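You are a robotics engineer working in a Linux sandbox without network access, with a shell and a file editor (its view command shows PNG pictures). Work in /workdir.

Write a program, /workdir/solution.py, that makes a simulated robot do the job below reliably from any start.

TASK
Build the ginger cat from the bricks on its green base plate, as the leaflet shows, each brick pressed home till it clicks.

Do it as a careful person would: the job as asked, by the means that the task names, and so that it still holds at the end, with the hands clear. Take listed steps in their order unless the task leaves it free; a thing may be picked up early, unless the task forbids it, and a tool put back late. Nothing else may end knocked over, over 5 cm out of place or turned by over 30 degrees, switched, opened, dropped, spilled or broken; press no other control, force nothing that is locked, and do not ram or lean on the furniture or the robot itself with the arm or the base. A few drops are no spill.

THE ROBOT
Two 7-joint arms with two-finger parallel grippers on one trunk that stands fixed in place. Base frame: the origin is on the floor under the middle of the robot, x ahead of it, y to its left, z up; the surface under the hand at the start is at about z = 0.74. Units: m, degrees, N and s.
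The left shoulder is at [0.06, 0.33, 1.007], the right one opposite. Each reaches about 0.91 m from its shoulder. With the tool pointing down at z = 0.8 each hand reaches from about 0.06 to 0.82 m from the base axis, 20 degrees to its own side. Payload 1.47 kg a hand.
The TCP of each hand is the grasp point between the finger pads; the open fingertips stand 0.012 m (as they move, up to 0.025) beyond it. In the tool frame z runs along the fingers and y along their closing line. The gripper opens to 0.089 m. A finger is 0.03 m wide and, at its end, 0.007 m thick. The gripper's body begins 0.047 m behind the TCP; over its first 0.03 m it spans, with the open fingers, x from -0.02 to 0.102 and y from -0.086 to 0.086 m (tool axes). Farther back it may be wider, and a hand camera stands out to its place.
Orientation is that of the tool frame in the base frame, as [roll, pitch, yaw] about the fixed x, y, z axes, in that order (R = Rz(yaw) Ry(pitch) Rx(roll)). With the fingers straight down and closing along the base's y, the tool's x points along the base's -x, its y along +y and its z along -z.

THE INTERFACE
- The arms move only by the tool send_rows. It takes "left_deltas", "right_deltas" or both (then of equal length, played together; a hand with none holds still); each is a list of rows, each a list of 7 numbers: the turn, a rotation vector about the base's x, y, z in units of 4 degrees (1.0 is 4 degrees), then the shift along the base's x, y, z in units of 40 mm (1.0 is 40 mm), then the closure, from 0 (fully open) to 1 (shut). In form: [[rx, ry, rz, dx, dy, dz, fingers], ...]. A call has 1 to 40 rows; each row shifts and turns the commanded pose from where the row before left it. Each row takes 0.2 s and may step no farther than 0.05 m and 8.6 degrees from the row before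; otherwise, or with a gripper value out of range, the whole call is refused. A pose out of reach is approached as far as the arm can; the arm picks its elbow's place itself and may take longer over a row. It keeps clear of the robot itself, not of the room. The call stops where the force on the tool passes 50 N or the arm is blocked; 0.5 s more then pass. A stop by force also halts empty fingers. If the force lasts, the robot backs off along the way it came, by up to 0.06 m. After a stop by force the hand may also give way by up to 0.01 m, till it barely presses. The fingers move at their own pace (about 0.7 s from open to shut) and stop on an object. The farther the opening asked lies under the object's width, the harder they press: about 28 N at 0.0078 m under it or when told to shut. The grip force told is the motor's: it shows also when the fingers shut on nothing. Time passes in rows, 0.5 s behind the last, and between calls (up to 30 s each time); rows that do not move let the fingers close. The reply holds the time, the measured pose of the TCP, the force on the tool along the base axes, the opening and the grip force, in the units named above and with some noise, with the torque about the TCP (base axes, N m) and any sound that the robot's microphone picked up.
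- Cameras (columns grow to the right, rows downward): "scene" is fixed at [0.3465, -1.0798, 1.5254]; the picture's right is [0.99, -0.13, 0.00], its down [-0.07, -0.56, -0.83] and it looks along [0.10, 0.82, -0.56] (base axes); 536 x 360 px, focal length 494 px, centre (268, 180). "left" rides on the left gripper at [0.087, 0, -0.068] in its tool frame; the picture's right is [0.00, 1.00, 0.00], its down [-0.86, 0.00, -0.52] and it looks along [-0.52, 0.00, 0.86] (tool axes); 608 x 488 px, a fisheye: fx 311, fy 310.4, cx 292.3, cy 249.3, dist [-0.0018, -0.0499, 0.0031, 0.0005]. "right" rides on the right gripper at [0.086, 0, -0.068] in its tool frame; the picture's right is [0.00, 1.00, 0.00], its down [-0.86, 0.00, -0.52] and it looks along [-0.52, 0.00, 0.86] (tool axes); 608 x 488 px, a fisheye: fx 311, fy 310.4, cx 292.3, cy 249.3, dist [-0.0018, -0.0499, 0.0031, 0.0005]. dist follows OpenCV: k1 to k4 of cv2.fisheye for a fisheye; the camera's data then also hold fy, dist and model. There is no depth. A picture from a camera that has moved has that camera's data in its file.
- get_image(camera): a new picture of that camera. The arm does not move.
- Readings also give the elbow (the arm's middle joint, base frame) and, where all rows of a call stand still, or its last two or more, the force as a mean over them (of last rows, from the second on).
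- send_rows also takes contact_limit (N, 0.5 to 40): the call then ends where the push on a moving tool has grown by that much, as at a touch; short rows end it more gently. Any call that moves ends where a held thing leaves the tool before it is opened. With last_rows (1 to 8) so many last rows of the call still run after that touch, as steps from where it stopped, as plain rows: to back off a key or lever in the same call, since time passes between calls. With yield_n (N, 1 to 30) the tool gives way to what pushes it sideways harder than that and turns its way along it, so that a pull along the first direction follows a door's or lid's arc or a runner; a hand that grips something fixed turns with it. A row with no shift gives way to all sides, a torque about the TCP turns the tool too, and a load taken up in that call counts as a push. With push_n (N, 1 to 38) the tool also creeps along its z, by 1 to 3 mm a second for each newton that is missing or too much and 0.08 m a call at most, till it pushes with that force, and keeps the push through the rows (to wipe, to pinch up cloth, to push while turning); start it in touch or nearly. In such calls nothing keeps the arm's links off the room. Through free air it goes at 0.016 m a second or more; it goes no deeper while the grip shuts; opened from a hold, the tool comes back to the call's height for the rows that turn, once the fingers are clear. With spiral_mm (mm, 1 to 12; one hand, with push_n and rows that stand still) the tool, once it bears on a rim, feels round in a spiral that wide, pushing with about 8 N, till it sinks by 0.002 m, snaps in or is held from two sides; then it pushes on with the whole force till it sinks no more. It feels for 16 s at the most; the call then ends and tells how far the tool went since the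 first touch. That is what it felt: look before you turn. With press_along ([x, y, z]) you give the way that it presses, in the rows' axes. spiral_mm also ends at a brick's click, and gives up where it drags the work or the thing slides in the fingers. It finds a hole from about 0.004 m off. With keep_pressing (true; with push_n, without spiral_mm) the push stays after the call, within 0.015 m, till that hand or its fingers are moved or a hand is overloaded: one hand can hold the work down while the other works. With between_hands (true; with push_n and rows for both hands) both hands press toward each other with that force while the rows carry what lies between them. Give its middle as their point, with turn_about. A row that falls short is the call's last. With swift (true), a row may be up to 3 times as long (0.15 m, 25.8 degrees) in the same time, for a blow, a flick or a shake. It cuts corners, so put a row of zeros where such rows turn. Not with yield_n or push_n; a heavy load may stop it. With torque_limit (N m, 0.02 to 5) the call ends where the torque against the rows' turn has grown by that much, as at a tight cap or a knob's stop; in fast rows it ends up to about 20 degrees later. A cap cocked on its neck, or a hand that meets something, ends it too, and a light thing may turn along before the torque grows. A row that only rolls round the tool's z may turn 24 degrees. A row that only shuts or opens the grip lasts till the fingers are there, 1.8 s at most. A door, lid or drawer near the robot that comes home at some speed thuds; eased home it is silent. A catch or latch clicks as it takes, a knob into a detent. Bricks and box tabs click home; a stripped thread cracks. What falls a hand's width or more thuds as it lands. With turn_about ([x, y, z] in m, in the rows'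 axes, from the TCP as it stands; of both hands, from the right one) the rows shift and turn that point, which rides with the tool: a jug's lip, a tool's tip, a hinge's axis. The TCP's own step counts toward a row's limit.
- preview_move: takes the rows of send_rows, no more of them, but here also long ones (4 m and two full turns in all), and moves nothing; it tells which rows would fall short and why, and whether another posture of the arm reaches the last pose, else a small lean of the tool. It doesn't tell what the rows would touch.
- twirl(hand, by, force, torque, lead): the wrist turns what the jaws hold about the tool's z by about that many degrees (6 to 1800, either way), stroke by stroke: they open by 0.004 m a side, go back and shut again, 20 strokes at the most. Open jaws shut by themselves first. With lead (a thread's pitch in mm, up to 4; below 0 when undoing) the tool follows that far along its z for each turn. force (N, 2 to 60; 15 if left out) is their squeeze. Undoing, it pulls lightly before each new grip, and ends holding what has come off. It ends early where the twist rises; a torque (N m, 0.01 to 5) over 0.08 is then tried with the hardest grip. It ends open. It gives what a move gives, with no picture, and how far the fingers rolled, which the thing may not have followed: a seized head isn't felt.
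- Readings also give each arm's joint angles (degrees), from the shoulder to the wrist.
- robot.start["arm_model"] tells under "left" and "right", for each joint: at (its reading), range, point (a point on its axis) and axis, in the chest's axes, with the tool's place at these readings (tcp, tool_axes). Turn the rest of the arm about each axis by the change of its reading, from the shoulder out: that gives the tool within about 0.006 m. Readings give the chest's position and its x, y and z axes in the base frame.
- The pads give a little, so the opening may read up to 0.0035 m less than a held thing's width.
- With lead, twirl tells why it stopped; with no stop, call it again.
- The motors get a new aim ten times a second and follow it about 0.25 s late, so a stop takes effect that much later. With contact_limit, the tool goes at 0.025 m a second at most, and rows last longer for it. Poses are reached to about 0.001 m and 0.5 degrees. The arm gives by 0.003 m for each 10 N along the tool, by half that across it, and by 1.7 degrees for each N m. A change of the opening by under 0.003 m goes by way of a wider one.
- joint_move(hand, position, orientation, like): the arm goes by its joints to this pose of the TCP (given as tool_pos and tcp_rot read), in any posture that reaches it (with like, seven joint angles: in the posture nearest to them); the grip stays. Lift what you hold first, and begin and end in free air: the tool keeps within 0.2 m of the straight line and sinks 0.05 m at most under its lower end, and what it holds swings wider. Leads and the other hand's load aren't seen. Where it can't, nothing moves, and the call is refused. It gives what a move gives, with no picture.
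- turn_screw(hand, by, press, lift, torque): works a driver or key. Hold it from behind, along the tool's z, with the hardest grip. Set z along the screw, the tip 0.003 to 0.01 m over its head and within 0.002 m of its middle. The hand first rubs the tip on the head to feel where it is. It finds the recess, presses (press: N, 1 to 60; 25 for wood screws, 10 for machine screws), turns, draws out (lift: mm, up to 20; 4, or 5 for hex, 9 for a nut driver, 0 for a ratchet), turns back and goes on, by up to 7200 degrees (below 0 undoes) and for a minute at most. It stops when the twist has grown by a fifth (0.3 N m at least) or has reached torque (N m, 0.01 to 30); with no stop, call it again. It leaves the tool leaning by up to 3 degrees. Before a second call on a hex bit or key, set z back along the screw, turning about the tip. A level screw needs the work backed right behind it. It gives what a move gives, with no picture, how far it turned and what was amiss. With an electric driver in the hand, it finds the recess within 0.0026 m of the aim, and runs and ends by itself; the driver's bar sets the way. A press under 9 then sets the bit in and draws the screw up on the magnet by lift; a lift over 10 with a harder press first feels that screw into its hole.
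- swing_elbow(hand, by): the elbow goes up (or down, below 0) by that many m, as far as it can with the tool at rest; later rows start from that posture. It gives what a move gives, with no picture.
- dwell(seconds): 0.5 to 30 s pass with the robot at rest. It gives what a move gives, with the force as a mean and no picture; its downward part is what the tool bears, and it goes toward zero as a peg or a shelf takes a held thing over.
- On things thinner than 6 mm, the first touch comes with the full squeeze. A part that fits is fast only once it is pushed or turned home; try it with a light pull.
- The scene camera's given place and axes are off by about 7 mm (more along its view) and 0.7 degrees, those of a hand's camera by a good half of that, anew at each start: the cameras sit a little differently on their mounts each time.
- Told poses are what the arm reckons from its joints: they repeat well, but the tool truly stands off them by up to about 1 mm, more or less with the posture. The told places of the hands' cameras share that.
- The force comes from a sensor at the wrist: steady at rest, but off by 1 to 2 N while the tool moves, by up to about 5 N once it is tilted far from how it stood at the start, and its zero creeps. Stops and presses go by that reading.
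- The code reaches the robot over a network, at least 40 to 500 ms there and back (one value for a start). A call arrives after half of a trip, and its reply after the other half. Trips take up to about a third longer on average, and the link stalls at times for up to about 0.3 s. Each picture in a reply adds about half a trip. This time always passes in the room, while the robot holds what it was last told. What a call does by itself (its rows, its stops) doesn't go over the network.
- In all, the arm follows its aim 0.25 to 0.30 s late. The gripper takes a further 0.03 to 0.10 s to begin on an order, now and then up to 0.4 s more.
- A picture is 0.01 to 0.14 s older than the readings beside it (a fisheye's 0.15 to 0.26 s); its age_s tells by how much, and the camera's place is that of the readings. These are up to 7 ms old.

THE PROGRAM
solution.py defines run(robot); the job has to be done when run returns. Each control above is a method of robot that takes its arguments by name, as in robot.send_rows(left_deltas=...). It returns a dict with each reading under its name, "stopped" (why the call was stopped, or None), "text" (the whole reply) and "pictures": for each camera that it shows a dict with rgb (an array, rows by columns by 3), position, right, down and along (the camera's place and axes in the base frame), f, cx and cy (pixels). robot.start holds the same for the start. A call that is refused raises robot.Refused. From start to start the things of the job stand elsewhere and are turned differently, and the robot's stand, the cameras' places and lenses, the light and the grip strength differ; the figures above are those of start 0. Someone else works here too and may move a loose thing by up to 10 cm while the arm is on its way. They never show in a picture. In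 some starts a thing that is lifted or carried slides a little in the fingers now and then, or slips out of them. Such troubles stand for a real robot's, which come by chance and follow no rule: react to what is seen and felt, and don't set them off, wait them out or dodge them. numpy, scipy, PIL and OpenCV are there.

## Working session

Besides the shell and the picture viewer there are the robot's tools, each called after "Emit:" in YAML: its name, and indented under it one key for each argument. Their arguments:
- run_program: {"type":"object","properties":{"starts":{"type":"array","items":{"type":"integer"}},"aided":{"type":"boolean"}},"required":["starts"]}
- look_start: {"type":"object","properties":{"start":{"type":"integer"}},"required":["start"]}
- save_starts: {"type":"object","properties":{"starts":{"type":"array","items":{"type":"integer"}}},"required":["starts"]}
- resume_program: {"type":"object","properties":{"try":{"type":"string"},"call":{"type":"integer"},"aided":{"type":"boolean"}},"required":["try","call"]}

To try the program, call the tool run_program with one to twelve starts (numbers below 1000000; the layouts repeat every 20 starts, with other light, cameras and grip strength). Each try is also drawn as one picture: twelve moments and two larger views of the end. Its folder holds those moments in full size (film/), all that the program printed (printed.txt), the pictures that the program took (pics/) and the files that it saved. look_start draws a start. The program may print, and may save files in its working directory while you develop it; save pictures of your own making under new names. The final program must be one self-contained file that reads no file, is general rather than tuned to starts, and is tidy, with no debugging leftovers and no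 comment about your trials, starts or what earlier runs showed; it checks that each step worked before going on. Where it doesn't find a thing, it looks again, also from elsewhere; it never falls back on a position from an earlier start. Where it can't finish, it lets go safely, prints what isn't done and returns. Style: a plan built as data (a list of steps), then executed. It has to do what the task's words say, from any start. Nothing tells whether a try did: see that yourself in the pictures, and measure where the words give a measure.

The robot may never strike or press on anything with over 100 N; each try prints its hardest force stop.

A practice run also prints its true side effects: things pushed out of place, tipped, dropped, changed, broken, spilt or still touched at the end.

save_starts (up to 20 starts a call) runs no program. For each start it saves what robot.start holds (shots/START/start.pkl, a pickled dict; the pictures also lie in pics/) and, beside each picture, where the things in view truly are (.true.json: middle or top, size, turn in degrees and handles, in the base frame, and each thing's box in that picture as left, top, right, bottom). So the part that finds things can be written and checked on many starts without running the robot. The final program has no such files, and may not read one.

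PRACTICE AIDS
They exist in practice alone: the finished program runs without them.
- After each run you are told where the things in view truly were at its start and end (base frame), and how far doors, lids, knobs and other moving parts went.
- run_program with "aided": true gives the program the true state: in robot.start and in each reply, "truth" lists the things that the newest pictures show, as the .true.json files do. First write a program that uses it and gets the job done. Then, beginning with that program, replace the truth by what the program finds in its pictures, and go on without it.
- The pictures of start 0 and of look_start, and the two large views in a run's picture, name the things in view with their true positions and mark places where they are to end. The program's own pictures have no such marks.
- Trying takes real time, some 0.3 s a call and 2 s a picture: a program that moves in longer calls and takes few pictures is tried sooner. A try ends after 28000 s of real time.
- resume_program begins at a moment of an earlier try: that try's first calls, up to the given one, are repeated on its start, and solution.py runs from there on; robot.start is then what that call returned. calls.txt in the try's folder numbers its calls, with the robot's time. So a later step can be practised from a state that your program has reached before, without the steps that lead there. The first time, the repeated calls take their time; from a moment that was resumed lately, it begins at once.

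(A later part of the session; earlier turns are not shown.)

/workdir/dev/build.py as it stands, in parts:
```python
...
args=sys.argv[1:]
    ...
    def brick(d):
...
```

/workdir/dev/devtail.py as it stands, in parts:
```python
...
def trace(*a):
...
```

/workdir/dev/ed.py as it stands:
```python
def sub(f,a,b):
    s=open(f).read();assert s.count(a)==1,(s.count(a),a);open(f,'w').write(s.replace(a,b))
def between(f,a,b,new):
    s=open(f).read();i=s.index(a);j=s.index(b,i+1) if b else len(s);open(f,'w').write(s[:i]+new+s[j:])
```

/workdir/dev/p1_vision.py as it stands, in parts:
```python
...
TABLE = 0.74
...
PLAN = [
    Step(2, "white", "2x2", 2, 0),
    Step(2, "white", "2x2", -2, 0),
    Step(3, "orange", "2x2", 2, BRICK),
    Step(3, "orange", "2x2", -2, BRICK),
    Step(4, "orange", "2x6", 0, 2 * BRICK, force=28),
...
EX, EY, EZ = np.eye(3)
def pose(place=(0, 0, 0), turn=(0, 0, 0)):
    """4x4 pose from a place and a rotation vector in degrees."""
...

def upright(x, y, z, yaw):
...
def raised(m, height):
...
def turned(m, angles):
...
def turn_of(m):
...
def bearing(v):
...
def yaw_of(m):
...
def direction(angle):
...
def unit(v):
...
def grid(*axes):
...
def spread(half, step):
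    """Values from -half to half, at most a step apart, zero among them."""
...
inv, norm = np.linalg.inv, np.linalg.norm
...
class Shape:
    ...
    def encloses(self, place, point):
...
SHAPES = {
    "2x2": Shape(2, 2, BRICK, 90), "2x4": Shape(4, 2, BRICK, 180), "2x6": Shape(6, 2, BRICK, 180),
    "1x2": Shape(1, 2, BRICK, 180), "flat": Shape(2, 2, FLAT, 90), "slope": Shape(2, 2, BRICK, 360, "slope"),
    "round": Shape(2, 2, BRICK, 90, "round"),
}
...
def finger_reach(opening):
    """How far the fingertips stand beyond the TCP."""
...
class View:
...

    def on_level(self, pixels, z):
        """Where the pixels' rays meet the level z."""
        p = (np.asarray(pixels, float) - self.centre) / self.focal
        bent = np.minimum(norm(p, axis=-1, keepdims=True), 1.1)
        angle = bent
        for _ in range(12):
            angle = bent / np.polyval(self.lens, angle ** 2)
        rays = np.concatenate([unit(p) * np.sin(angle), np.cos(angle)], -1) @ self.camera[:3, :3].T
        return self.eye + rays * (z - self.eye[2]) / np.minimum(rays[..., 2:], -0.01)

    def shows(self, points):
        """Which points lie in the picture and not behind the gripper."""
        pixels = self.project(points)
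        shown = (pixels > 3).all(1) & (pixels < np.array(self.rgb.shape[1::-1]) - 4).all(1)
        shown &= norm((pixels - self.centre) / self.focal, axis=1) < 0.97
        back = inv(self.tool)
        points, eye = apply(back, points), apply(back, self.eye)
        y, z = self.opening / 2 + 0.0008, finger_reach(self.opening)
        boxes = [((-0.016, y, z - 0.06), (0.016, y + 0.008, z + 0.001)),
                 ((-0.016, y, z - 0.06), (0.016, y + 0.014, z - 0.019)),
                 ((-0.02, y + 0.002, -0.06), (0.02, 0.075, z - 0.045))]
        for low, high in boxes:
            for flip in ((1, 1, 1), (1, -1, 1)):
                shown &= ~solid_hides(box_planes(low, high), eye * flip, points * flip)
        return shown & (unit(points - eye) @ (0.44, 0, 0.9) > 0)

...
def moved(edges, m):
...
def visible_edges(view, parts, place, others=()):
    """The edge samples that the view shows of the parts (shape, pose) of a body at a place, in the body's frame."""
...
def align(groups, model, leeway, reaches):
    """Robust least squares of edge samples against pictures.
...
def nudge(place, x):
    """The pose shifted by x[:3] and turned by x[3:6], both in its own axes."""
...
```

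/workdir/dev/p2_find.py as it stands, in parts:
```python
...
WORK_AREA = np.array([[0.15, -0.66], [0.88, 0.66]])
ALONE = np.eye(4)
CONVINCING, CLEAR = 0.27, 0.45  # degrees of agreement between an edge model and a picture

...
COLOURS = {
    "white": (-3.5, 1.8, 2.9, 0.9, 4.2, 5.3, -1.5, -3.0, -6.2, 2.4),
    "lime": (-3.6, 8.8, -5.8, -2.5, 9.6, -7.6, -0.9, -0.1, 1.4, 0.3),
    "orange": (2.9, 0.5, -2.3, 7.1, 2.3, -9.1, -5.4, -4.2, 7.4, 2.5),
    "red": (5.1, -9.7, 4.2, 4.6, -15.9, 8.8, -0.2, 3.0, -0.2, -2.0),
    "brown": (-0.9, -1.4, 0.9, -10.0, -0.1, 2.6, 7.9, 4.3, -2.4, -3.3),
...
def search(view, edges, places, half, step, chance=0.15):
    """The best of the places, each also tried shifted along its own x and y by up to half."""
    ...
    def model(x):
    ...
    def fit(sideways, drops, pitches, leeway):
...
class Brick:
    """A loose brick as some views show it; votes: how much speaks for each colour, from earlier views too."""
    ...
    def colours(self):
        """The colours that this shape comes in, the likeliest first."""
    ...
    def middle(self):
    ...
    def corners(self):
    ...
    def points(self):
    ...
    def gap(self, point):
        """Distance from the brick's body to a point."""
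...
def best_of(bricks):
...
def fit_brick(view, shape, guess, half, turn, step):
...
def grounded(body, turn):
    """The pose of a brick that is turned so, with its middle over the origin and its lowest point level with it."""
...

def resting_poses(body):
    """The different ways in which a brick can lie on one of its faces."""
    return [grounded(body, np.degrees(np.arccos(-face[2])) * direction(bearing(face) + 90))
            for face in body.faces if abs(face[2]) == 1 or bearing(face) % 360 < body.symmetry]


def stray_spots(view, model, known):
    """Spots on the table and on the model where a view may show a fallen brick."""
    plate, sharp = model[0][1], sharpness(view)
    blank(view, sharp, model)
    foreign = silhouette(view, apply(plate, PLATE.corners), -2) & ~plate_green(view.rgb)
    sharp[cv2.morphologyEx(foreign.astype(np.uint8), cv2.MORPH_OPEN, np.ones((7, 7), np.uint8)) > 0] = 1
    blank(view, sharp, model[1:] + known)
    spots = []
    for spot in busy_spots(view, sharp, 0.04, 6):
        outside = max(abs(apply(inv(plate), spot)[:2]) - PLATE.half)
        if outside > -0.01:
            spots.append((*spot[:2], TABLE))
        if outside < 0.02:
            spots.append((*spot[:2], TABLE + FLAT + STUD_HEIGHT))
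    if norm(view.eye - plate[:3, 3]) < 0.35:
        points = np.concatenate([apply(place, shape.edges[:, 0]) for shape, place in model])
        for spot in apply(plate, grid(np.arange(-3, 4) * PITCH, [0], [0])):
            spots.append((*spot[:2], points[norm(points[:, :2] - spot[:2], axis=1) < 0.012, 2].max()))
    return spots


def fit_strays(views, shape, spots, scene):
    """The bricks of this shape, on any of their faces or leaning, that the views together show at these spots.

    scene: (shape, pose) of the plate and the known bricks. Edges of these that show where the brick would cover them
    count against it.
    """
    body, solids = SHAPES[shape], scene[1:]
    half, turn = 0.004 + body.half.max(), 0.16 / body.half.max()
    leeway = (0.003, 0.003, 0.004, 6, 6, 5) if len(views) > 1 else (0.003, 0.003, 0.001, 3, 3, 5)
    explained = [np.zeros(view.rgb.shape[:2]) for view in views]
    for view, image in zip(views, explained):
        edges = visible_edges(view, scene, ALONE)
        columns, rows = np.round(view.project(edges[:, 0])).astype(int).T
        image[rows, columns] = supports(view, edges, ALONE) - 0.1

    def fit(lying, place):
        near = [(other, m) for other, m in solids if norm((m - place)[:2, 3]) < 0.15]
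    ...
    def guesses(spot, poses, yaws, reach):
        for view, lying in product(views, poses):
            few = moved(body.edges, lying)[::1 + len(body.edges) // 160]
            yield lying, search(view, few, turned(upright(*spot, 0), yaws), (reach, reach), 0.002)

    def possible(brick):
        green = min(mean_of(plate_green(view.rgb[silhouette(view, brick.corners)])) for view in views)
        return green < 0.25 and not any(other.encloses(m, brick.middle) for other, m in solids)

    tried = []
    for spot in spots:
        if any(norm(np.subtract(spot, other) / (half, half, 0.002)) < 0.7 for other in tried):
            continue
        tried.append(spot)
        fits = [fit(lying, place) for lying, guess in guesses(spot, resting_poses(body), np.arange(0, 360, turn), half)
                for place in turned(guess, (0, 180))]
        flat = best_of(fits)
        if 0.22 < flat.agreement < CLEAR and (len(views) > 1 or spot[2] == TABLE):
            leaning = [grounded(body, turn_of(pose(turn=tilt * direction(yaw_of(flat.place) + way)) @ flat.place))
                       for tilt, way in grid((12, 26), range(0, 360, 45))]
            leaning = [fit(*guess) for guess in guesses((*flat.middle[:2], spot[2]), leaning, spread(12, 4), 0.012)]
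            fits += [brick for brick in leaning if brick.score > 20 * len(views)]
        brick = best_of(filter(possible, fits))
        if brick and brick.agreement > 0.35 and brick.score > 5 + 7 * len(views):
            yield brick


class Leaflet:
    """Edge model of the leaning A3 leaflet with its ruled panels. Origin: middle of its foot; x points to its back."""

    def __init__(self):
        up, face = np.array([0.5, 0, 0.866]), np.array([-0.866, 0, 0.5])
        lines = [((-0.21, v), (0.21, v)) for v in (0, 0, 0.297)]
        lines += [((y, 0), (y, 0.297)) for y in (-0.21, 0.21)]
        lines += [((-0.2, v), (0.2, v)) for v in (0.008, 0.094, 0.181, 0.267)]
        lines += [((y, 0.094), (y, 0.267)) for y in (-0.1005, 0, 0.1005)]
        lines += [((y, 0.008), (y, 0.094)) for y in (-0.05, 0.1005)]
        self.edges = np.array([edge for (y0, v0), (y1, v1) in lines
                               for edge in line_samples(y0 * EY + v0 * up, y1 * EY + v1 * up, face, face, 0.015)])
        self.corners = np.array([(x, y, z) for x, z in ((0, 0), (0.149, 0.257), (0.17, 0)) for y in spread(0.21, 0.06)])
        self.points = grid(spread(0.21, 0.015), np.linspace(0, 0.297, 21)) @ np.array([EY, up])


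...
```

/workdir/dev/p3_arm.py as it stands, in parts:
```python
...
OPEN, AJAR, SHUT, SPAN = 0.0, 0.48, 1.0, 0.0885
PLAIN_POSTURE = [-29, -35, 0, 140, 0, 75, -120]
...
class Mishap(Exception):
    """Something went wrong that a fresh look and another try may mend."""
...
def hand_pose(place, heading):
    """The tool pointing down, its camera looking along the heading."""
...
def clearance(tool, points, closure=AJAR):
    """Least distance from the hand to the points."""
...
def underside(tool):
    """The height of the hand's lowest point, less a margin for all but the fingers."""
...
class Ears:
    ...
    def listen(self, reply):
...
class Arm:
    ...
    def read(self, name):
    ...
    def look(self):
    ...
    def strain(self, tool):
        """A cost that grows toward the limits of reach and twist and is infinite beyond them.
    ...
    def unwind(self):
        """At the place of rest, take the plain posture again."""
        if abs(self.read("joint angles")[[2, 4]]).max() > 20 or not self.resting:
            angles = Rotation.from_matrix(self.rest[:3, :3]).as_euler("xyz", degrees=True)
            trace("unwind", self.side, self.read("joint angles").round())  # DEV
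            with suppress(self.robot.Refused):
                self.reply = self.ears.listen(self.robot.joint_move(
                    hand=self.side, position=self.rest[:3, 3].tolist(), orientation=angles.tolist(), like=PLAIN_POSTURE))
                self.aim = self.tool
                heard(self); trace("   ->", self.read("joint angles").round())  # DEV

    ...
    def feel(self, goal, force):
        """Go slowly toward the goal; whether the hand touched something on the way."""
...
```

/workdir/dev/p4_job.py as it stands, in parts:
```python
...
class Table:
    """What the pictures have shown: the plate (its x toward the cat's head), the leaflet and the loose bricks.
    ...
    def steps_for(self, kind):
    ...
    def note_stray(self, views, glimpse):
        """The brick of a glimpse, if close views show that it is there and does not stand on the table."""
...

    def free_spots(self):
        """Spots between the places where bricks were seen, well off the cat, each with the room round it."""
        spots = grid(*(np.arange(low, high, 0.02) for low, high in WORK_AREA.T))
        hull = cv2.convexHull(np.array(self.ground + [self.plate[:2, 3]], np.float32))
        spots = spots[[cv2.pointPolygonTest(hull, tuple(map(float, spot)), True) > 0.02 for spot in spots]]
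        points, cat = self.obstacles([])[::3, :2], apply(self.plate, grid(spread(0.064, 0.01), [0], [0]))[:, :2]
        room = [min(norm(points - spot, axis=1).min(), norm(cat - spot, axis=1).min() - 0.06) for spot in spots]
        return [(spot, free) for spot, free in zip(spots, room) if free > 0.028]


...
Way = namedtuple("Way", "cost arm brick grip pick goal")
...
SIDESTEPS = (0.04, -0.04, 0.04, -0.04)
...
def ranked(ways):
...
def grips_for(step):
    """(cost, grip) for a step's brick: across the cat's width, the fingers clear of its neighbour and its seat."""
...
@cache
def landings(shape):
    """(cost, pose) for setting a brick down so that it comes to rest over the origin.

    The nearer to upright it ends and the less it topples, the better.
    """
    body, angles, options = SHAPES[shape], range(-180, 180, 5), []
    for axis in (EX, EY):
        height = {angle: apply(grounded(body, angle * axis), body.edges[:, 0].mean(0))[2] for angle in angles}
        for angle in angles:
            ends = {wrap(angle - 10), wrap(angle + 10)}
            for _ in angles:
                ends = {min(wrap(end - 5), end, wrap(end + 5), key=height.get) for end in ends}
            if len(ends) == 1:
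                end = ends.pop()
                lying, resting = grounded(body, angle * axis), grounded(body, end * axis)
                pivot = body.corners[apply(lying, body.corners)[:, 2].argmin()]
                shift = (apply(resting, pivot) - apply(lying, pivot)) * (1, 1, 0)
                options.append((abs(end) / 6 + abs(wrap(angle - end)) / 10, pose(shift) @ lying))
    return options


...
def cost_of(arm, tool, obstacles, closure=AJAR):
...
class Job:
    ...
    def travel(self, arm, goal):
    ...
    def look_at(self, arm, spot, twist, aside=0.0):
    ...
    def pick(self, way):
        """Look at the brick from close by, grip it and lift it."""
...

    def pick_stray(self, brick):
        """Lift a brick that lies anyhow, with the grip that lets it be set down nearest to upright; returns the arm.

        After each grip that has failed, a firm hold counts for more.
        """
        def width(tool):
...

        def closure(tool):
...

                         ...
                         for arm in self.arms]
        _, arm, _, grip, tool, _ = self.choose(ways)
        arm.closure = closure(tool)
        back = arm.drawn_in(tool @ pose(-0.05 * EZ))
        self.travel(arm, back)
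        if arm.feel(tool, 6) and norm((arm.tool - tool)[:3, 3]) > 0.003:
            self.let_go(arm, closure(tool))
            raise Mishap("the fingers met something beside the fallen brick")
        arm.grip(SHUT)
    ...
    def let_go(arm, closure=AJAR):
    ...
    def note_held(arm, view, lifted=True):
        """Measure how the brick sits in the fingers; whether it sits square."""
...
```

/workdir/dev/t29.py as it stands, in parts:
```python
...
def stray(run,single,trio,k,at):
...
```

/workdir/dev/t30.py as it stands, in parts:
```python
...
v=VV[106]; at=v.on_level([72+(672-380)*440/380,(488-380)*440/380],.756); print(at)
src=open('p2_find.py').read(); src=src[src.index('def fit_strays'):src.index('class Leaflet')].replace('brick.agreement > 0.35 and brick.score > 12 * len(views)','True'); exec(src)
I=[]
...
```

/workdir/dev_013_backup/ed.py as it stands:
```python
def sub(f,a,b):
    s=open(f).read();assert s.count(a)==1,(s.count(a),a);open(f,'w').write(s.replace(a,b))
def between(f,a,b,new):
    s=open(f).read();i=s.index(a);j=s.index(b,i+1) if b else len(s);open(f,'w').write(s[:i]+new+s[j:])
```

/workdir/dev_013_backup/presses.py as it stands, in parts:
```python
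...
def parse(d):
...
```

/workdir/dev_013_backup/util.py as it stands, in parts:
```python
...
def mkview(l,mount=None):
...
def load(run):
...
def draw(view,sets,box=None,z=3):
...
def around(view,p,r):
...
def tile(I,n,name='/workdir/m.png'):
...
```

View /workdir/m.png

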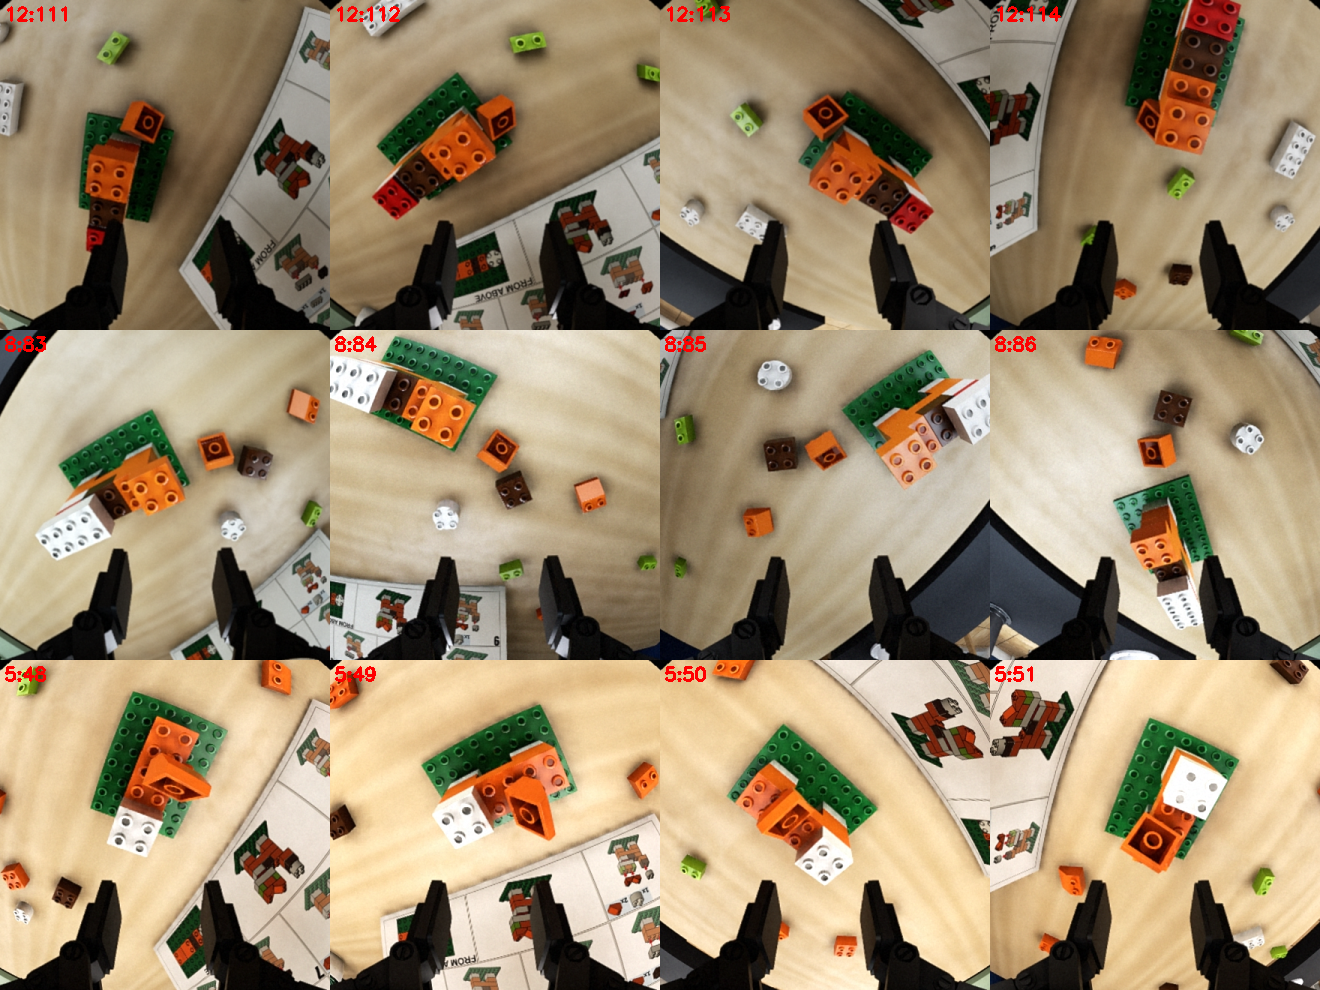

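```bash
cd /workdir/dev; cat > t33.py <<'E'
from t29 import *
L=load('028_start5'); l=L[52]; V=[mkview(L[j]) for j in (52,53,54)]; V2=[mkview(L[j]) for j in (49,50,51)]; del L
T=Table(); T.plate,T.leaflet,T.built=l['plate'],l['leaflet'],PLAN[:l['built']]
src=open('p2_find.py').read(); src=src[src.index('def fit_strays'):src.index('class Leaflet')].replace('brick.agreement > 0.35 and brick.score > 5 + 7 * len(views)','True').replace('        if 0.22 <','        print("flat",flat.middle,flat.agreement,flat.score)\n        if 0.22 <'); exec(src)
I=[]
for VV in (V,V2):
    b=best_of(fit_strays(VV,'slope',[(.675,-.01,.808)],T.model(T.built)))
    print(b.middle,b.place[:3,2],round(b.agreement,2),round(b.score))
    for v in VV: I.append(draw(v,[(visible_edges(v,[(b.body,ALONE)],b.place),b.place)],around(v,(.675,-.01,.82),60),3))
tile(I,3)
E
OMP_NUM_THREADS=1 python t33.py
```

```text
flat [ 0.678 -0.01   0.824] 0.30794087052345276 55.636844143271446
[ 0.678 -0.01   0.824] [-0.165 -0.986  0.003] 0.31 56
flat [ 0.676 -0.009  0.824] 0.282916784286499 26.799624387174845
[ 0.676 -0.009  0.824] [-0.147 -0.988 -0.037] 0.28 27
```

View /workdir/m.png

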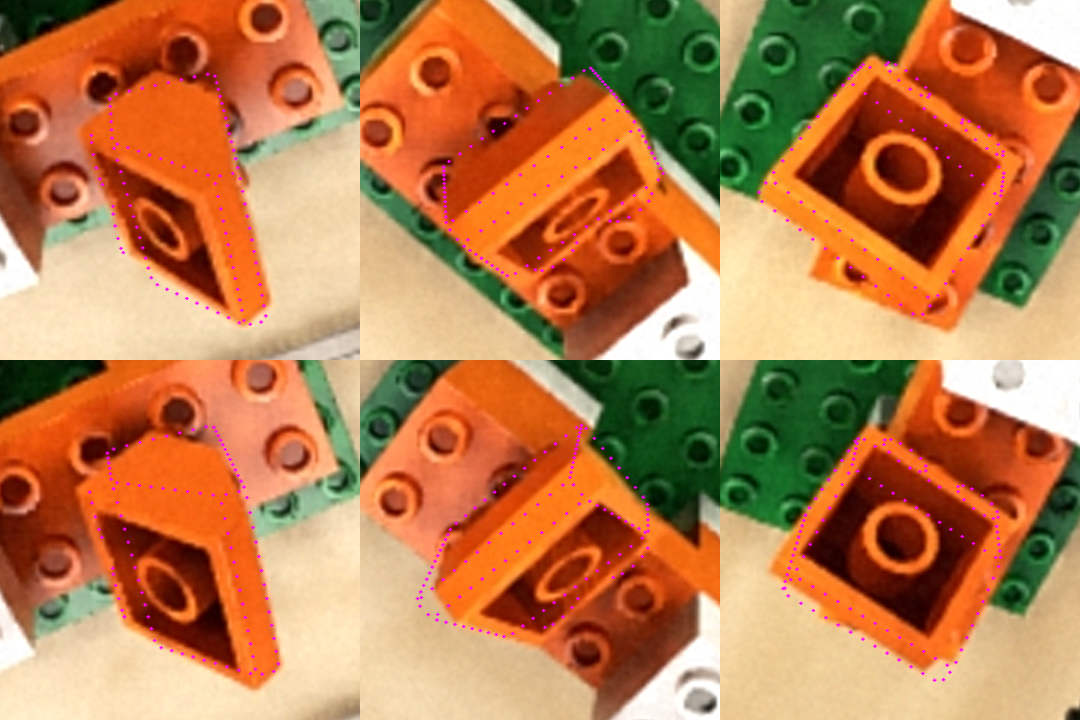

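```bash
cd /workdir/dev; sed -i 's/(.675,-.01,.808)/(.675,-.01,.8037)/' t33.py; OMP_NUM_THREADS=1 python t33.py;  sed -i 's/(.675,-.01,.8037)/(.675,-.006,.806)/' t33.py; OMP_NUM_THREADS=1 python t33.py
```

```text
flat [ 0.677 -0.01   0.819] 0.2606956660747528 43.7859266102314
[ 0.677 -0.011  0.823] [-0.079 -0.994  0.074] 0.35 71
flat [ 0.675 -0.009  0.822] 0.22591719031333923 1.5236991681158543
[ 0.675 -0.009  0.822] [-0.155 -0.987 -0.051] 0.23 2
flat [ 0.677 -0.012  0.822] 0.277725487947464 50.323431186378
[ 0.677 -0.012  0.824] [-0.059 -0.989  0.139] 0.34 61
flat [ 0.675 -0.009  0.823] 0.2715004086494446 21.133767563849688
[ 0.675 -0.009  0.823] [-0.111 -0.993 -0.04 ] 0.27 21
```

```bash
cd /workdir/dev; cat > t34.py <<'E'
from t29 import *
L=load('028_start5'); l=L[52]; V=[mkview(L[j]) for j in (49,50,51)]; del L
body=SHAPES['slope']; R=[]
for tilt in range(-90,-150,-10):
  lying=grounded(body,(0,tilt,0))
  for z in (.80,.804,.808):
    for v in V:
        place=search(v,moved(body.edges,lying)[::2],turned(upright(.675,-.01,z,0),range(0,360,10)),(.02,.02),.002)
        for reaches in ((4,3),(2,1.5)):
            groups=[(view,visible_edges(view,[(body,lying)],place)) for view in V]
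            place=nudge(place,align(groups,lambda x:[(nudge(place,x),view.camera) for view in V],(0.003,0.003,0.004,6,6,5),reaches))
        b=Brick(V,'slope',place@lying); R.append((b.score,tilt,z,b))
for s,tilt,z,b in sorted(R,key=lambda r:-r[0])[:8]: print(round(s),tilt,z,b.middle,b.place[:3,2],b.place[:3,1],round(b.agreement,2),b.points[:,2].min().round(4))
E
OMP_NUM_THREADS=1 python t34.py
```

```text
144 -130 0.804 [ 0.677 -0.008  0.823] [-0.062  0.812 -0.581] [ 0.968 -0.092 -0.232] 0.57 0.8022
94 -140 0.804 [ 0.678 -0.008  0.823] [-0.019  0.723 -0.69 ] [ 0.974 -0.144 -0.178] 0.44 0.8023
69 -130 0.804 [ 0.678 -0.007  0.822] [ 0.042  0.748 -0.662] [ 0.985 -0.141 -0.096] 0.39 0.8021
69 -130 0.804 [ 0.678 -0.007  0.822] [ 0.042  0.748 -0.662] [ 0.985 -0.141 -0.096] 0.39 0.8021
67 -130 0.8 [ 0.678 -0.007  0.82 ] [ 0.015  0.756 -0.654] [ 0.983 -0.129 -0.127] 0.38 0.8004
55 -120 0.804 [ 0.678 -0.007  0.823] [-0.038  0.849 -0.528] [ 0.988 -0.047 -0.147] 0.38 0.8029
47 -140 0.8 [ 0.677 -0.007  0.82 ] [-0.085  0.644 -0.76 ] [ 0.976 -0.099 -0.193] 0.35 0.7997
42 -140 0.804 [ 0.677 -0.008  0.823] [ 0.054  0.709 -0.703] [ 0.988 -0.139 -0.065] 0.33 0.8042
```

```bash
cd /workdir/dev; python - <<'E'
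from ed import *
between('p2_find.py','def resting_poses(','def stray_spots(','''def lying_poses(body, downs):
    """The different poses of a brick in which one of these directions of its own points down."""
    return [grounded(body, np.degrees(np.arccos(-down[2])) * direction(bearing(down) + 90))
            for down in downs if abs(down[2]) == 1 or bearing(down) % 360 < body.symmetry]


''')
sub('p2_find.py','''CONVINCING, CLEAR =''','''ALL_ROUND = unit(np.array([way for way in product(range(-2, 3), repeat=3) if 2 in np.abs(way)]))
CONVINCING, CLEAR =''')
between('p2_find.py','    tried = []\n    for spot in spots:','class Leaflet','''    def refit(brick):
        lying = grounded(body, turn_of(brick.place))
        return fit(lying, brick.place @ inv(lying))

    tried = []
    for spot in spots:
        if any(norm(np.subtract(spot, other) / (half, half, 0.002)) < 0.7 for other in tried):
            continue
        tried.append(spot)
        fits = [fit(lying, place) for lying, guess in guesses(spot, lying_poses(body, body.faces), all_yaws, half)
                for place in turned(guess, (0, 180))]
        flat, leaning = best_of(fits), []
        foot = np.r_[flat.middle[:2], spot[2]]
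        if 0.22 < flat.agreement < CLEAR and (len(views) > 1 or spot[2] == TABLE):
            poses = [grounded(body, turn_of(pose(turn=tilt * direction(yaw_of(flat.place) + way)) @ flat.place))
                     for tilt, way in grid((12, 26), range(0, 360, 45))]
            leaning = [fit(*guess) for guess in guesses(foot, poses, spread(12, 4), 0.012)]
        best = best_of(fits + leaning)
        if len(views) > 1 and best.score > 15 and best.agreement < 0.4:
            anyhow = [fit(*guess) for guess in guesses(foot - 0.002 * EZ, lying_poses(body, ALL_ROUND), all_yaws, 0.008)]
            leaning += [refit(refit(brick)) for brick in sorted(anyhow, key=lambda brick: -brick.score)[:12]]
        brick = best_of(filter(possible, fits + [brick for brick in leaning if brick.score > 20 * len(views)]))
        if brick and brick.agreement > 0.35 and brick.score > 5 + 7 * len(views):
            yield brick


''')
sub('p2_find.py','''    half, turn = 0.004 + body.half.max(), 0.16 / body.half.max()
''','''    half, all_yaws = 0.004 + body.half.max(), np.arange(0, 360, 0.16 / body.half.max())
''')
E
grep -n "resting_poses" p*.py; awk '/== drop/{n=NR} {a[NR]=$0} END{for(i=n;i<=NR;i++)print a[i]}' ../runs/021_start13/trace.txt | grep -E "==|strays" | cut -c1-150 | head -8
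cat > t35.py <<'E'
from t29 import *
for run,trio,k,at in eval(sys.argv[1]):
    L=load(run); l=L[trio[0]]; V=[mkview(L[j]) for j in trio]; del L
    T=Table(); T.plate,T.leaflet,T.built=l['plate'],l['leaflet'],PLAN[:l['built']]
    for kk,p in l['bricks']:
        b=Brick(V[:1],kk[1],p); b.votes={c:10*(c==kk[0]) for c in COLOURS}; T.bricks.append(b)
    T.astray=T.steps_for(k)[0]; t=time.time()
    r=T.note_stray(V,Brick(V[:1],k[1],upright(*at,0)))
    print(run,trio,r and (r.middle,r.place[:3,2],round(r.agreement,2),round(r.score)),round(time.time()-t),'s')
E
OMP_NUM_THREADS=1 python t35.py "[('028_start5',(52,53,54),('orange','slope'),(.675,-.01,.808)),('028_start5',(49,50,51),('orange','slope'),(.675,-.01,.808)),('028_start5',(49,50,51),('orange','slope'),(.694,-.027,.74))]"
```

```text
138/38 == drop 2x6 x
154/40 == recover 2x6 cat
156/41 strays 1 (([0.622 -0.321 0.763] 13 0.463 98)) of 14
162/44 strays 3 () of 3
164/45 strays 1 () of 13
166/46 strays 1 (([0.262 0.195 0.787] 94 0.57 28)) of 6
177/49 strays 3 () of 3
181/50 strays 1 () of 6
028_start5 (52, 53, 54) (array([ 0.677, -0.008,  0.823]), array([-0.068,  0.807, -0.586]), 0.53, 151) 48 s
028_start5 (49, 50, 51) (array([ 0.677, -0.008,  0.823]), array([-0.061,  0.811, -0.581]), 0.56, 141) 48 s
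028_start5 (49, 50, 51) None 24 s
```

```bash
cd /workdir/dev; python - <<'E'
from ed import *
between('p4_job.py','    def free_spots(','        points, cat =','''    def inland(self, spot):
        """How far a spot lies within that part of the table on which things were seen."""
        hull = cv2.convexHull(np.array(self.ground + [self.plate[:2, 3]], np.float32))
        return cv2.pointPolygonTest(hull, tuple(map(float, spot[:2])), True)

    def free_spots(self):
        """Spots between the places where bricks were seen, well off the cat, each with the room round it."""
        spots = grid(*(np.arange(low, high, 0.02) for low, high in WORK_AREA.T))
        spots = [spot for spot in spots if self.inland(spot) > 0.02]
''')
sub('p4_job.py','''@cache
def landings(''','''def shoves(brick, obstacles):
    """(cost, tool, shift) for pushing a brick into the open with the tips of the shut fingers."""
    points, middle = brick.points, brick.middle
    low, high = points[:, 2].min(), points[:, 2].max()
    for way in map(direction, range(0, 360, 20)):
        gaps = [brick.gap(obstacles[obstacles[:, 2] > low + 0.003] - length * way).min() for length in (0.015, 0.03, 0.045)]
        if min(gaps) == 0:
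            continue
        behind = middle + (((points - middle) @ way).min() - 0.018) * way
        for z, heading, pitch in product((low + 0.003, high - 0.008), range(0, 360, 30), (0, 25, 45)):
            tool = hand_pose(behind, heading) @ pose(turn=pitch * EY) @ pose(-finger_reach(0) * EZ)
            tool = raised(tool, z - underside(tool))
            if clearance(tool, points, SHUT) > 0.002:
                yield (z - low) / 0.01 + (pitch / 40) ** 2 - min(gaps[-1], 0.04) / 0.004, tool, 0.055 * way


@cache
def landings(''')
sub('p4_job.py','''        _, arm, _, grip, tool, _ = self.choose(ways)
''','''        try:
            _, arm, _, grip, tool, _ = self.choose(ways)
        except Mishap:
            self.shove(brick)
            raise
''')
sub('p4_job.py','''    def pick_stray(self''','''    def shove(self, brick):
        """Push a brick that cannot be gripped where it lies away from its neighbours, but not toward the table's edge."""
        table, ways = self.table, []
        obstacles = table.obstacles(table.built)
        for cost, tool, shift in shoves(brick, obstacles):
            path = [tool @ pose(-0.05 * EZ)] + [pose(share * shift) @ tool for share in np.linspace(0, 1, 5)]
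            if table.inland(brick.middle + shift) > min(table.inland(brick.middle), -0.01):
                ways += [Way(cost + max(cost_of(arm, each, obstacles, SHUT) for each in path), arm, brick, ALONE, tool, path[-1])
                         for arm in self.arms if arm.strain(tool) < np.inf]
        _, arm, _, _, start, end = self.choose(ways)
        table.clues.append(brick.middle + (end - start)[:3, 3])
        arm.closure = SHUT
        self.travel(arm, start @ pose(-0.05 * EZ))
        if not arm.feel(start, 5):
            arm.feel(end, 5)
        trace("shoved", start[:3, 3], end[:3, 3], arm.tool[:3, 3], start[:3, 2])  # DEV
        self.let_go(arm, SHUT)

    def pick_stray(self''')
sub('p4_job.py','''        After each grip that has failed, a firm hold counts for more.
''','''        After each grip that has failed, a firm hold counts for more. Where no grip fits, the brick is pushed clear for
        the next try.
''')
E
cat > t36.py <<'E'
from t29 import *
class A(Arm):
    def __init__(s,side): s.side=side; s.sign=1 if side=='left' else -1; s.shoulder=np.array([.06,.33*s.sign,1.007])
class J(Job):
    def __init__(s,T): s.table=T; s.arms=[A('right'),A('left')]
    def choose(s,ways):
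        W=ranked(ways); print(len(W))
        for w in W[:3]: print('  ',round(w.cost,1),w.arm.side,w.pick[:3,3],(w.goal-w.pick)[:3,3],w.pick[:3,2])
        raise Mishap()
for a in (('028_start12',111,(112,113,114),('orange','slope'),(.517,-.169)),('028_start8',83,(84,85,86),('orange','slope'),(.43,.025)),('026_start14',56,(57,58,59),('lime','1x2'),(.581,.092))):
    T,r=stray(*a); print(a[0],r.middle,T.plate[:3,3]); t=time.time()
    T.ground=[np.array(t['centre'][:2]) for t in __import__('json').load(open(f'/workdir/shots/{a[0][9:]}/pics/000_scene.true.json'))['things'] if 'brick' in t['name']]
    with suppress(Mishap): J(T).shove(r)
    print(round(time.time()-t),'s')
E
OMP_NUM_THREADS=1 python t36.py
```

```text
028_start12 [ 0.517 -0.169  0.754] [ 0.511 -0.239  0.74 ]
0
2 s
028_start8 [0.429 0.025 0.749] [ 0.372 -0.066  0.74 ]
73
   -4.5 left [0.464 0.009 0.787] [-0.042  0.035  0.   ] [-0.211 -0.366 -0.906]
   -4.4 left [0.468 0.005 0.787] [-0.042  0.035  0.   ] [-0.366 -0.211 -0.906]
   -3.3 left [0.468 0.015 0.786] [-0.042  0.035  0.   ] [-0.354 -0.612 -0.707]
7 s
026_start14 [0.581 0.092 0.76 ] [0.55  0.104 0.74 ]
43
   4.7 right [0.563 0.051 0.794] [0.027 0.048 0.   ] [ 0.     0.423 -0.906]
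   4.9 left [0.563 0.051 0.794] [0.027 0.048 0.   ] [ 0.     0.423 -0.906]
   5.1 left [0.598 0.112 0.794] [-0.028 -0.048  0.   ] [ 0.     0.423 -0.906]
9 s
```

```bash
cd /workdir/dev; cat > t37.py <<'E'
exec(open('t36.py').read().split("for a in")[0])
T,r=stray('028_start12',111,(112,113,114),('orange','slope'),(.517,-.169)); ob=T.obstacles(T.built)
T.ground=[np.array(t['centre'][:2]) for t in __import__('json').load(open(f'/workdir/shots/12/pics/000_scene.true.json'))['things'] if 'brick' in t['name']]
print(T.inland(r.middle),r.points[:,2].min(),r.points[:,2].max())
B={}
for c,tool,shift in shoves(r,ob):
    path=[tool @ pose(-0.05 * EZ)] + [pose(share * shift) @ tool for share in np.linspace(0, 1, 5)]
    cl=[round(clearance(t,ob,SHUT)*1000,1) for t in path]; k=round(bearing(shift))
    if k not in B or (min(cl),sum(np.minimum(cl,3)))>(min(B[k][0]),sum(np.minimum(B[k][0],3))): B[k]=(cl,round(T.inland(r.middle+shift),3),tool[:3,2].round(2))
for k,v in B.items(): print(k,[float(x) for x in v[0]],*v[1:])
E
OMP_NUM_THREADS=1 python t37.py
```

```text
0.03831862921974627 0.7395298693917648 0.7751929632721641
80 [0.0, 0.0, 0.0, 2.8, 15.4, 28.8] 0.026 [-0.   -0.71 -0.71]
100 [8.7, 0.0, 0.0, 0.6, 12.6, 26.0] 0.046 [-0.35 -0.61 -0.71]
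120 [17.5, 0.4, 0.0, 0.6, 9.6, 21.8] 0.064 [-0.35 -0.61 -0.71]
```

```bash
cd /workdir; python dev/build.py resume 028_start8 409
```

```text
2013 lines
```

Emit:
resume_program:
  try: "028_start8"
  call: 409
  aided: true

```text
start 8: the program ran to its end; ended at 1670 s after 300 calls; force stops 0; side effects: none; picture: runs/029_start8/film.png
truly, at the start (base frame, m): green base plate middle [0.375, -0.067, 0.745], turned -108.0 degrees; white two-by-two brick middle [0.228, -0.147, 0.752], turned 99.0 degrees; white two-by-two brick middle [0.489, -0.11, 0.752], turned 70.0 degrees; orange two-by-two brick middle [0.428, 0.383, 0.752], turned 97.0 degrees; orange two-by-two brick middle [0.44, -0.201, 0.752], turned -151.0 degrees; orange two-by-six brick middle [0.333, 0.093, 0.752], turned 168.0 degrees; orange two-by-two brick middle [0.417, -0.34, 0.752], turned -18.0 degrees; brown two-by-two brick middle [0.464, 0.047, 0.752], turned 40.0 degrees; white two-by-two brick middle [0.295, 0.16, 0.752], turned 153.0 degrees; orange two-by-two brick middle [0.267, -0.224, 0.752], turned 62.0 degrees; red two-by-two building plate middle [0.325, 0.339, 0.745], turned 101.0 degrees; brown two-by-two brick middle [0.506, 0.231, 0.752], turned -125.0 degrees; white two-by-four brick middle [0.25, -0.034, 0.752], turned -106.0 degrees; light green one-by-two brick middle [0.554, 0.307, 0.752], turned -84.0 degrees; orange two-by-two brick middle [0.69, 0.165, 0.752], turned -35.0 degrees; light green one-by-two brick middle [0.593, 0.074, 0.752], turned 123.0 degrees
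truly, at the end (base frame, m): green base plate middle [0.372, -0.063, 0.745], turned -110.0 degrees; white two-by-two brick middle [0.361, -0.094, 0.758], turned 160.0 degrees; white two-by-two brick middle [0.361, -0.094, 0.816], turned 70.0 degrees; orange two-by-two brick middle [0.388, -0.018, 0.835], turned -110.0 degrees; orange two-by-two brick middle [0.383, -0.033, 0.816], turned -20.0 degrees; orange two-by-six brick middle [0.372, -0.063, 0.797], turned -110.0 degrees; brown two-by-two brick middle [0.388, -0.018, 0.854], turned 70.0 degrees; orange two-by-two brick middle [0.361, -0.094, 0.777], turned 160.0 degrees; brown two-by-two brick middle [0.372, -0.063, 0.816], turned 160.0 degrees; white two-by-four brick middle [0.361, -0.094, 0.841], turned -110.0 degrees; light green one-by-two brick middle [0.353, -0.116, 0.861], turned 160.0 degrees; light green one-by-two brick middle [0.37, -0.071, 0.861], turned -20.0 degrees; orange two-by-two sloped brick middle [0.356, -0.109, 0.88], turned 71.0 degrees; orange two-by-two sloped brick middle [0.367, -0.079, 0.88], turned -110.0 degrees; white round brick middle [0.389, -0.018, 0.873], turned 70.0 degrees
white 2x2 of panel 2: no hand can get at the brick
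brown 2x2 of panel 7: the brick is not where it was seen
The cat is built, and every brick has clicked home.
built 18 calls 709 pics 54 real 2041 cpu 179
```

```bash
cd /workdir; python dev/build.py final; awk 'length>120{print FILENAME":"FNR": "$0}' dev/p[1-4]_*.py | grep -v "# DEV"; python - <<'E'
import ast,re
src=open('/workdir/solution.py').read(); t=ast.parse(src)
names=[n.name for n in ast.walk(t) if isinstance(n,(ast.FunctionDef,ast.ClassDef))]+[n.id for s in t.body if isinstance(s,ast.Assign) for n in ast.walk(s) if isinstance(n,ast.Name) and isinstance(n.ctx,ast.Store)]+[a.name for s in t.body if isinstance(s,ast.ImportFrom) for a in s.names]
print('once:',[n for n in set(names) if len(re.findall(r'\b'+n+r'\b',src))<2])
for f in ast.walk(t):
    if isinstance(f,ast.FunctionDef):
        st={n.id for n in ast.walk(f) if isinstance(n,ast.Name) and isinstance(n.ctx,ast.Store)}|{a.arg for a in f.args.args}; ld={n.id for n in ast.walk(f) if isinstance(n,ast.Name) and isinstance(n.ctx,ast.Load)}
        if st-ld-{'_'}: print(f.name,st-ld-{'_'})
E
```

```text
1903 lines
dev/p2_find.py:233:     """The brick that best explains the picture round a spot, or None: small shapes first, then others on their studs."""
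dev/p2_find.py:234:     fits = [fit_brick(view, shape, upright(*spot[:2], TABLE, 0), 0.018, 10, 0.0018) for shape in ("flat", "2x2", "1x2", "round")]
dev/p2_find.py:339:             place = nudge(place, align(groups, lambda x: [(nudge(place, x), view.camera) for view in views], leeway, reaches))
dev/p2_find.py:372:             anyhow = [fit(*guess) for guess in guesses(foot - 0.002 * EZ, lying_poses(body, ALL_ROUND), all_yaws, 0.008)]
dev/p3_arm.py:175:                     hand=self.side, position=self.rest[:3, 3].tolist(), orientation=angles.tolist(), like=PLAIN_POSTURE))
dev/p4_job.py:121:                  if brick.colours[0] == self.astray.colour and not any(body.encloses(m, brick.middle) for body, m in known)]
dev/p4_job.py:181:                 yield (pitch / 8) ** 2, pose((along, 0, height), (0, pitch, 0)) @ hand_pose((0, 0, finger_reach(0.032)), heading)
dev/p4_job.py:198:     inner = grid(*(np.arange(start + 0.001, end, 0.002) for start, end in zip(body.corners.min(0), body.corners.max(0))))
dev/p4_job.py:221:         gaps = [brick.gap(obstacles[obstacles[:, 2] > low + 0.003] - length * way).min() for length in (0.015, 0.03, 0.045)]
dev/p4_job.py:394:         for brick in sorted(self.table.bricks, key=lambda b: abs(norm(b.middle[:2] - arm.shoulder[:2]) - 0.42) - b.agreement / 3)[:3]:
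dev/p4_job.py:395:             views = [self.look_at(arm, brick.middle, twist, aside) for twist, aside in zip((40, 110, 180, 250), SIDESTEPS)]
dev/p4_job.py:456:         options = [(arm, grip, cost, cost_of(arm, seat @ grip, leaflet)) for arm in self.arms for cost, grip in grips_for(step)]
dev/p4_job.py:507:         if (abs(arm.read("opening") - 2 * brick.body.half[1]) > 0.003 or not self.note_held(arm, arm.look(), lifted=False)
dev/p4_job.py:516:         """Push a brick that cannot be gripped where it lies away from its neighbours, but not toward the table's edge."""
dev/p4_job.py:522:                 ways += [Way(cost + max(cost_of(arm, each, obstacles, SHUT) for each in path), arm, brick, ALONE, tool, path[-1])
dev/p4_job.py:549:                 ways += [Way(cost + cost_of(arm, tool, obstacles, closure(tool)), arm, brick, inv(brick.place) @ tool, tool, None)
once: ['on_level']
```

```bash
cd /workdir/dev; python - <<'E'
from ed import *
s=open('p1_vision.py').read(); i=s.index('    def on_level'); j=s.index('    def shows'); m=s[i:j]
open('p1_vision.py','w').write(s[:i]+s[j:])
import textwrap
open('util.py','a').write(textwrap.dedent(m)+'View.on_level=on_level\n')
sub('p2_find.py','''    """The brick that best explains the picture round a spot, or None: small shapes first, then others on their studs."""
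    fits = [fit_brick(view, shape, upright(*spot[:2], TABLE, 0), 0.018, 10, 0.0018) for shape in ("flat", "2x2", "1x2", "round")]
''','''    """The brick that best explains the picture at a spot, or None: small shapes first, then others on their studs."""
    fits = [fit_brick(view, shape, upright(*spot[:2], TABLE, 0), 0.018, 10, 0.0018)
            for shape in ("flat", "2x2", "1x2", "round")]
''')
sub('p2_find.py','''            place = nudge(place, align(groups, lambda x: [(nudge(place, x), view.camera) for view in views], leeway, reaches))
''','''            change = align(groups, lambda x: [(nudge(place, x), view.camera) for view in views], leeway, reaches)
            place = nudge(place, change)
''')
sub('p2_find.py','''            anyhow = [fit(*guess) for guess in guesses(foot - 0.002 * EZ, lying_poses(body, ALL_ROUND), all_yaws, 0.008)]
''','''            poses = lying_poses(body, ALL_ROUND)
            anyhow = [fit(*guess) for guess in guesses(foot - 0.002 * EZ, poses, all_yaws, 0.008)]
''')
sub('p3_arm.py','''                self.reply = self.ears.listen(self.robot.joint_move(
                    hand=self.side, position=self.rest[:3, 3].tolist(), orientation=angles.tolist(), like=PLAIN_POSTURE))
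''','''                self.reply = self.ears.listen(self.robot.joint_move(hand=self.side, position=self.rest[:3, 3].tolist(),
                                                                    orientation=angles.tolist(), like=PLAIN_POSTURE))
''')
sub('p4_job.py','''                 if brick.colours[0] == self.astray.colour and not any(body.encloses(m, brick.middle) for body, m in known)]
''','''                 if brick.colours[0] == self.astray.colour
                 and not any(body.encloses(m, brick.middle) for body, m in known)]
''')
sub('p4_job.py','''                yield (pitch / 8) ** 2, pose((along, 0, height), (0, pitch, 0)) @ hand_pose((0, 0, finger_reach(0.032)), heading)
''','''                tips = pose((along, 0, height), (0, pitch, 0))
                yield (pitch / 8) ** 2, tips @ hand_pose((0, 0, finger_reach(0.032)), heading)
''')
sub('p4_job.py','''    inner = grid(*(np.arange(start + 0.001, end, 0.002) for start, end in zip(body.corners.min(0), body.corners.max(0))))
''','''    inner = grid(*(np.arange(values.min() + 0.001, values.max(), 0.002) for values in body.corners.T))
''')
sub('p4_job.py','''    for way in map(direction, range(0, 360, 20)):
        gaps = [brick.gap(obstacles[obstacles[:, 2] > low + 0.003] - length * way).min() for length in (0.015, 0.03, 0.045)]
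''','''    obstacles = obstacles[obstacles[:, 2] > low + 0.003]
    for way in map(direction, range(0, 360, 20)):
        gaps = [brick.gap(obstacles - length * way).min(initial=0.04) for length in (0.015, 0.03, 0.045)]
''')
sub('p4_job.py','min(gaps[-1], 0.04) / 0.004','gaps[-1] / 0.004')
sub('p4_job.py','''        for brick in sorted(self.table.bricks, key=lambda b: abs(norm(b.middle[:2] - arm.shoulder[:2]) - 0.42) - b.agreement / 3)[:3]:
            views = [self.look_at(arm, brick.middle, twist, aside) for twist, aside in zip((40, 110, 180, 250), SIDESTEPS)]
''','''        def awkwardness(brick):
            return abs(norm(brick.middle[:2] - arm.shoulder[:2]) - 0.42) - brick.agreement / 3

        for brick in sorted(self.table.bricks, key=awkwardness)[:3]:
            views = [self.look_at(arm, brick.middle, *stance) for stance in zip((40, 110, 180, 250), SIDESTEPS)]
''')
sub('p4_job.py','''cost_of(arm, seat @ grip, leaflet)) for arm in self.arms for cost, grip in grips_for(step)]
''','''cost_of(arm, seat @ grip, leaflet))
                   for arm in self.arms for cost, grip in grips_for(step)]
''')
sub('p4_job.py','''        if (abs(arm.read("opening") - 2 * brick.body.half[1]) > 0.003 or not self.note_held(arm, arm.look(), lifted=False)
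                or norm((arm.held - meant)[:3, 3]) > 0.004):
''','''        if (abs(arm.read("opening") - 2 * brick.body.half[1]) > 0.003
                or not self.note_held(arm, arm.look(), lifted=False) or norm((arm.held - meant)[:3, 3]) > 0.004):
''')
sub('p4_job.py','"""Push a brick that cannot be gripped where it lies away from its neighbours, but not toward the table\'s edge."""','"""Push a brick away from its neighbours, but not toward the table\'s edge."""')
sub('p4_job.py','''                ways += [Way(cost + max(cost_of(arm, each, obstacles, SHUT) for each in path), arm, brick, ALONE, tool, path[-1])
                         for arm in self.arms if arm.strain(tool) < np.inf]
''','''                ways += [Way(cost + max(cost_of(arm, each, obstacles, SHUT) for each in path),
                             arm, brick, ALONE, tool, path[-1]) for arm in self.arms if arm.strain(tool) < np.inf]
''')
sub('p4_job.py','''                ways += [Way(cost + cost_of(arm, tool, obstacles, closure(tool)), arm, brick, inv(brick.place) @ tool, tool, None)
                         for arm in self.arms]
''','''                ways += [Way(cost + cost_of(arm, tool, obstacles, closure(tool)),
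                             arm, brick, inv(brick.place) @ tool, tool, None) for arm in self.arms]
''')
E
cd ..; python dev/build.py final; awk 'length>120' solution.py | wc -l; grep -n -i -E "trace|debug|trial|earlier run|start [0-9]" solution.py; cd dev; OMP_NUM_THREADS=1 python t36.py | cut -c1-100 | head -9
```

```text
1903 lines
0
028_start12 [ 0.517 -0.169  0.754] [ 0.511 -0.239  0.74 ]
0
2 s
028_start8 [0.429 0.025 0.749] [ 0.372 -0.066  0.74 ]
73
   -4.5 left [0.464 0.009 0.787] [-0.042  0.035  0.   ] [-0.211 -0.366 -0.906]
   -4.4 left [0.468 0.005 0.787] [-0.042  0.035  0.   ] [-0.366 -0.211 -0.906]
   -3.3 left [0.468 0.015 0.786] [-0.042  0.035  0.   ] [-0.354 -0.612 -0.707]
4 s
```

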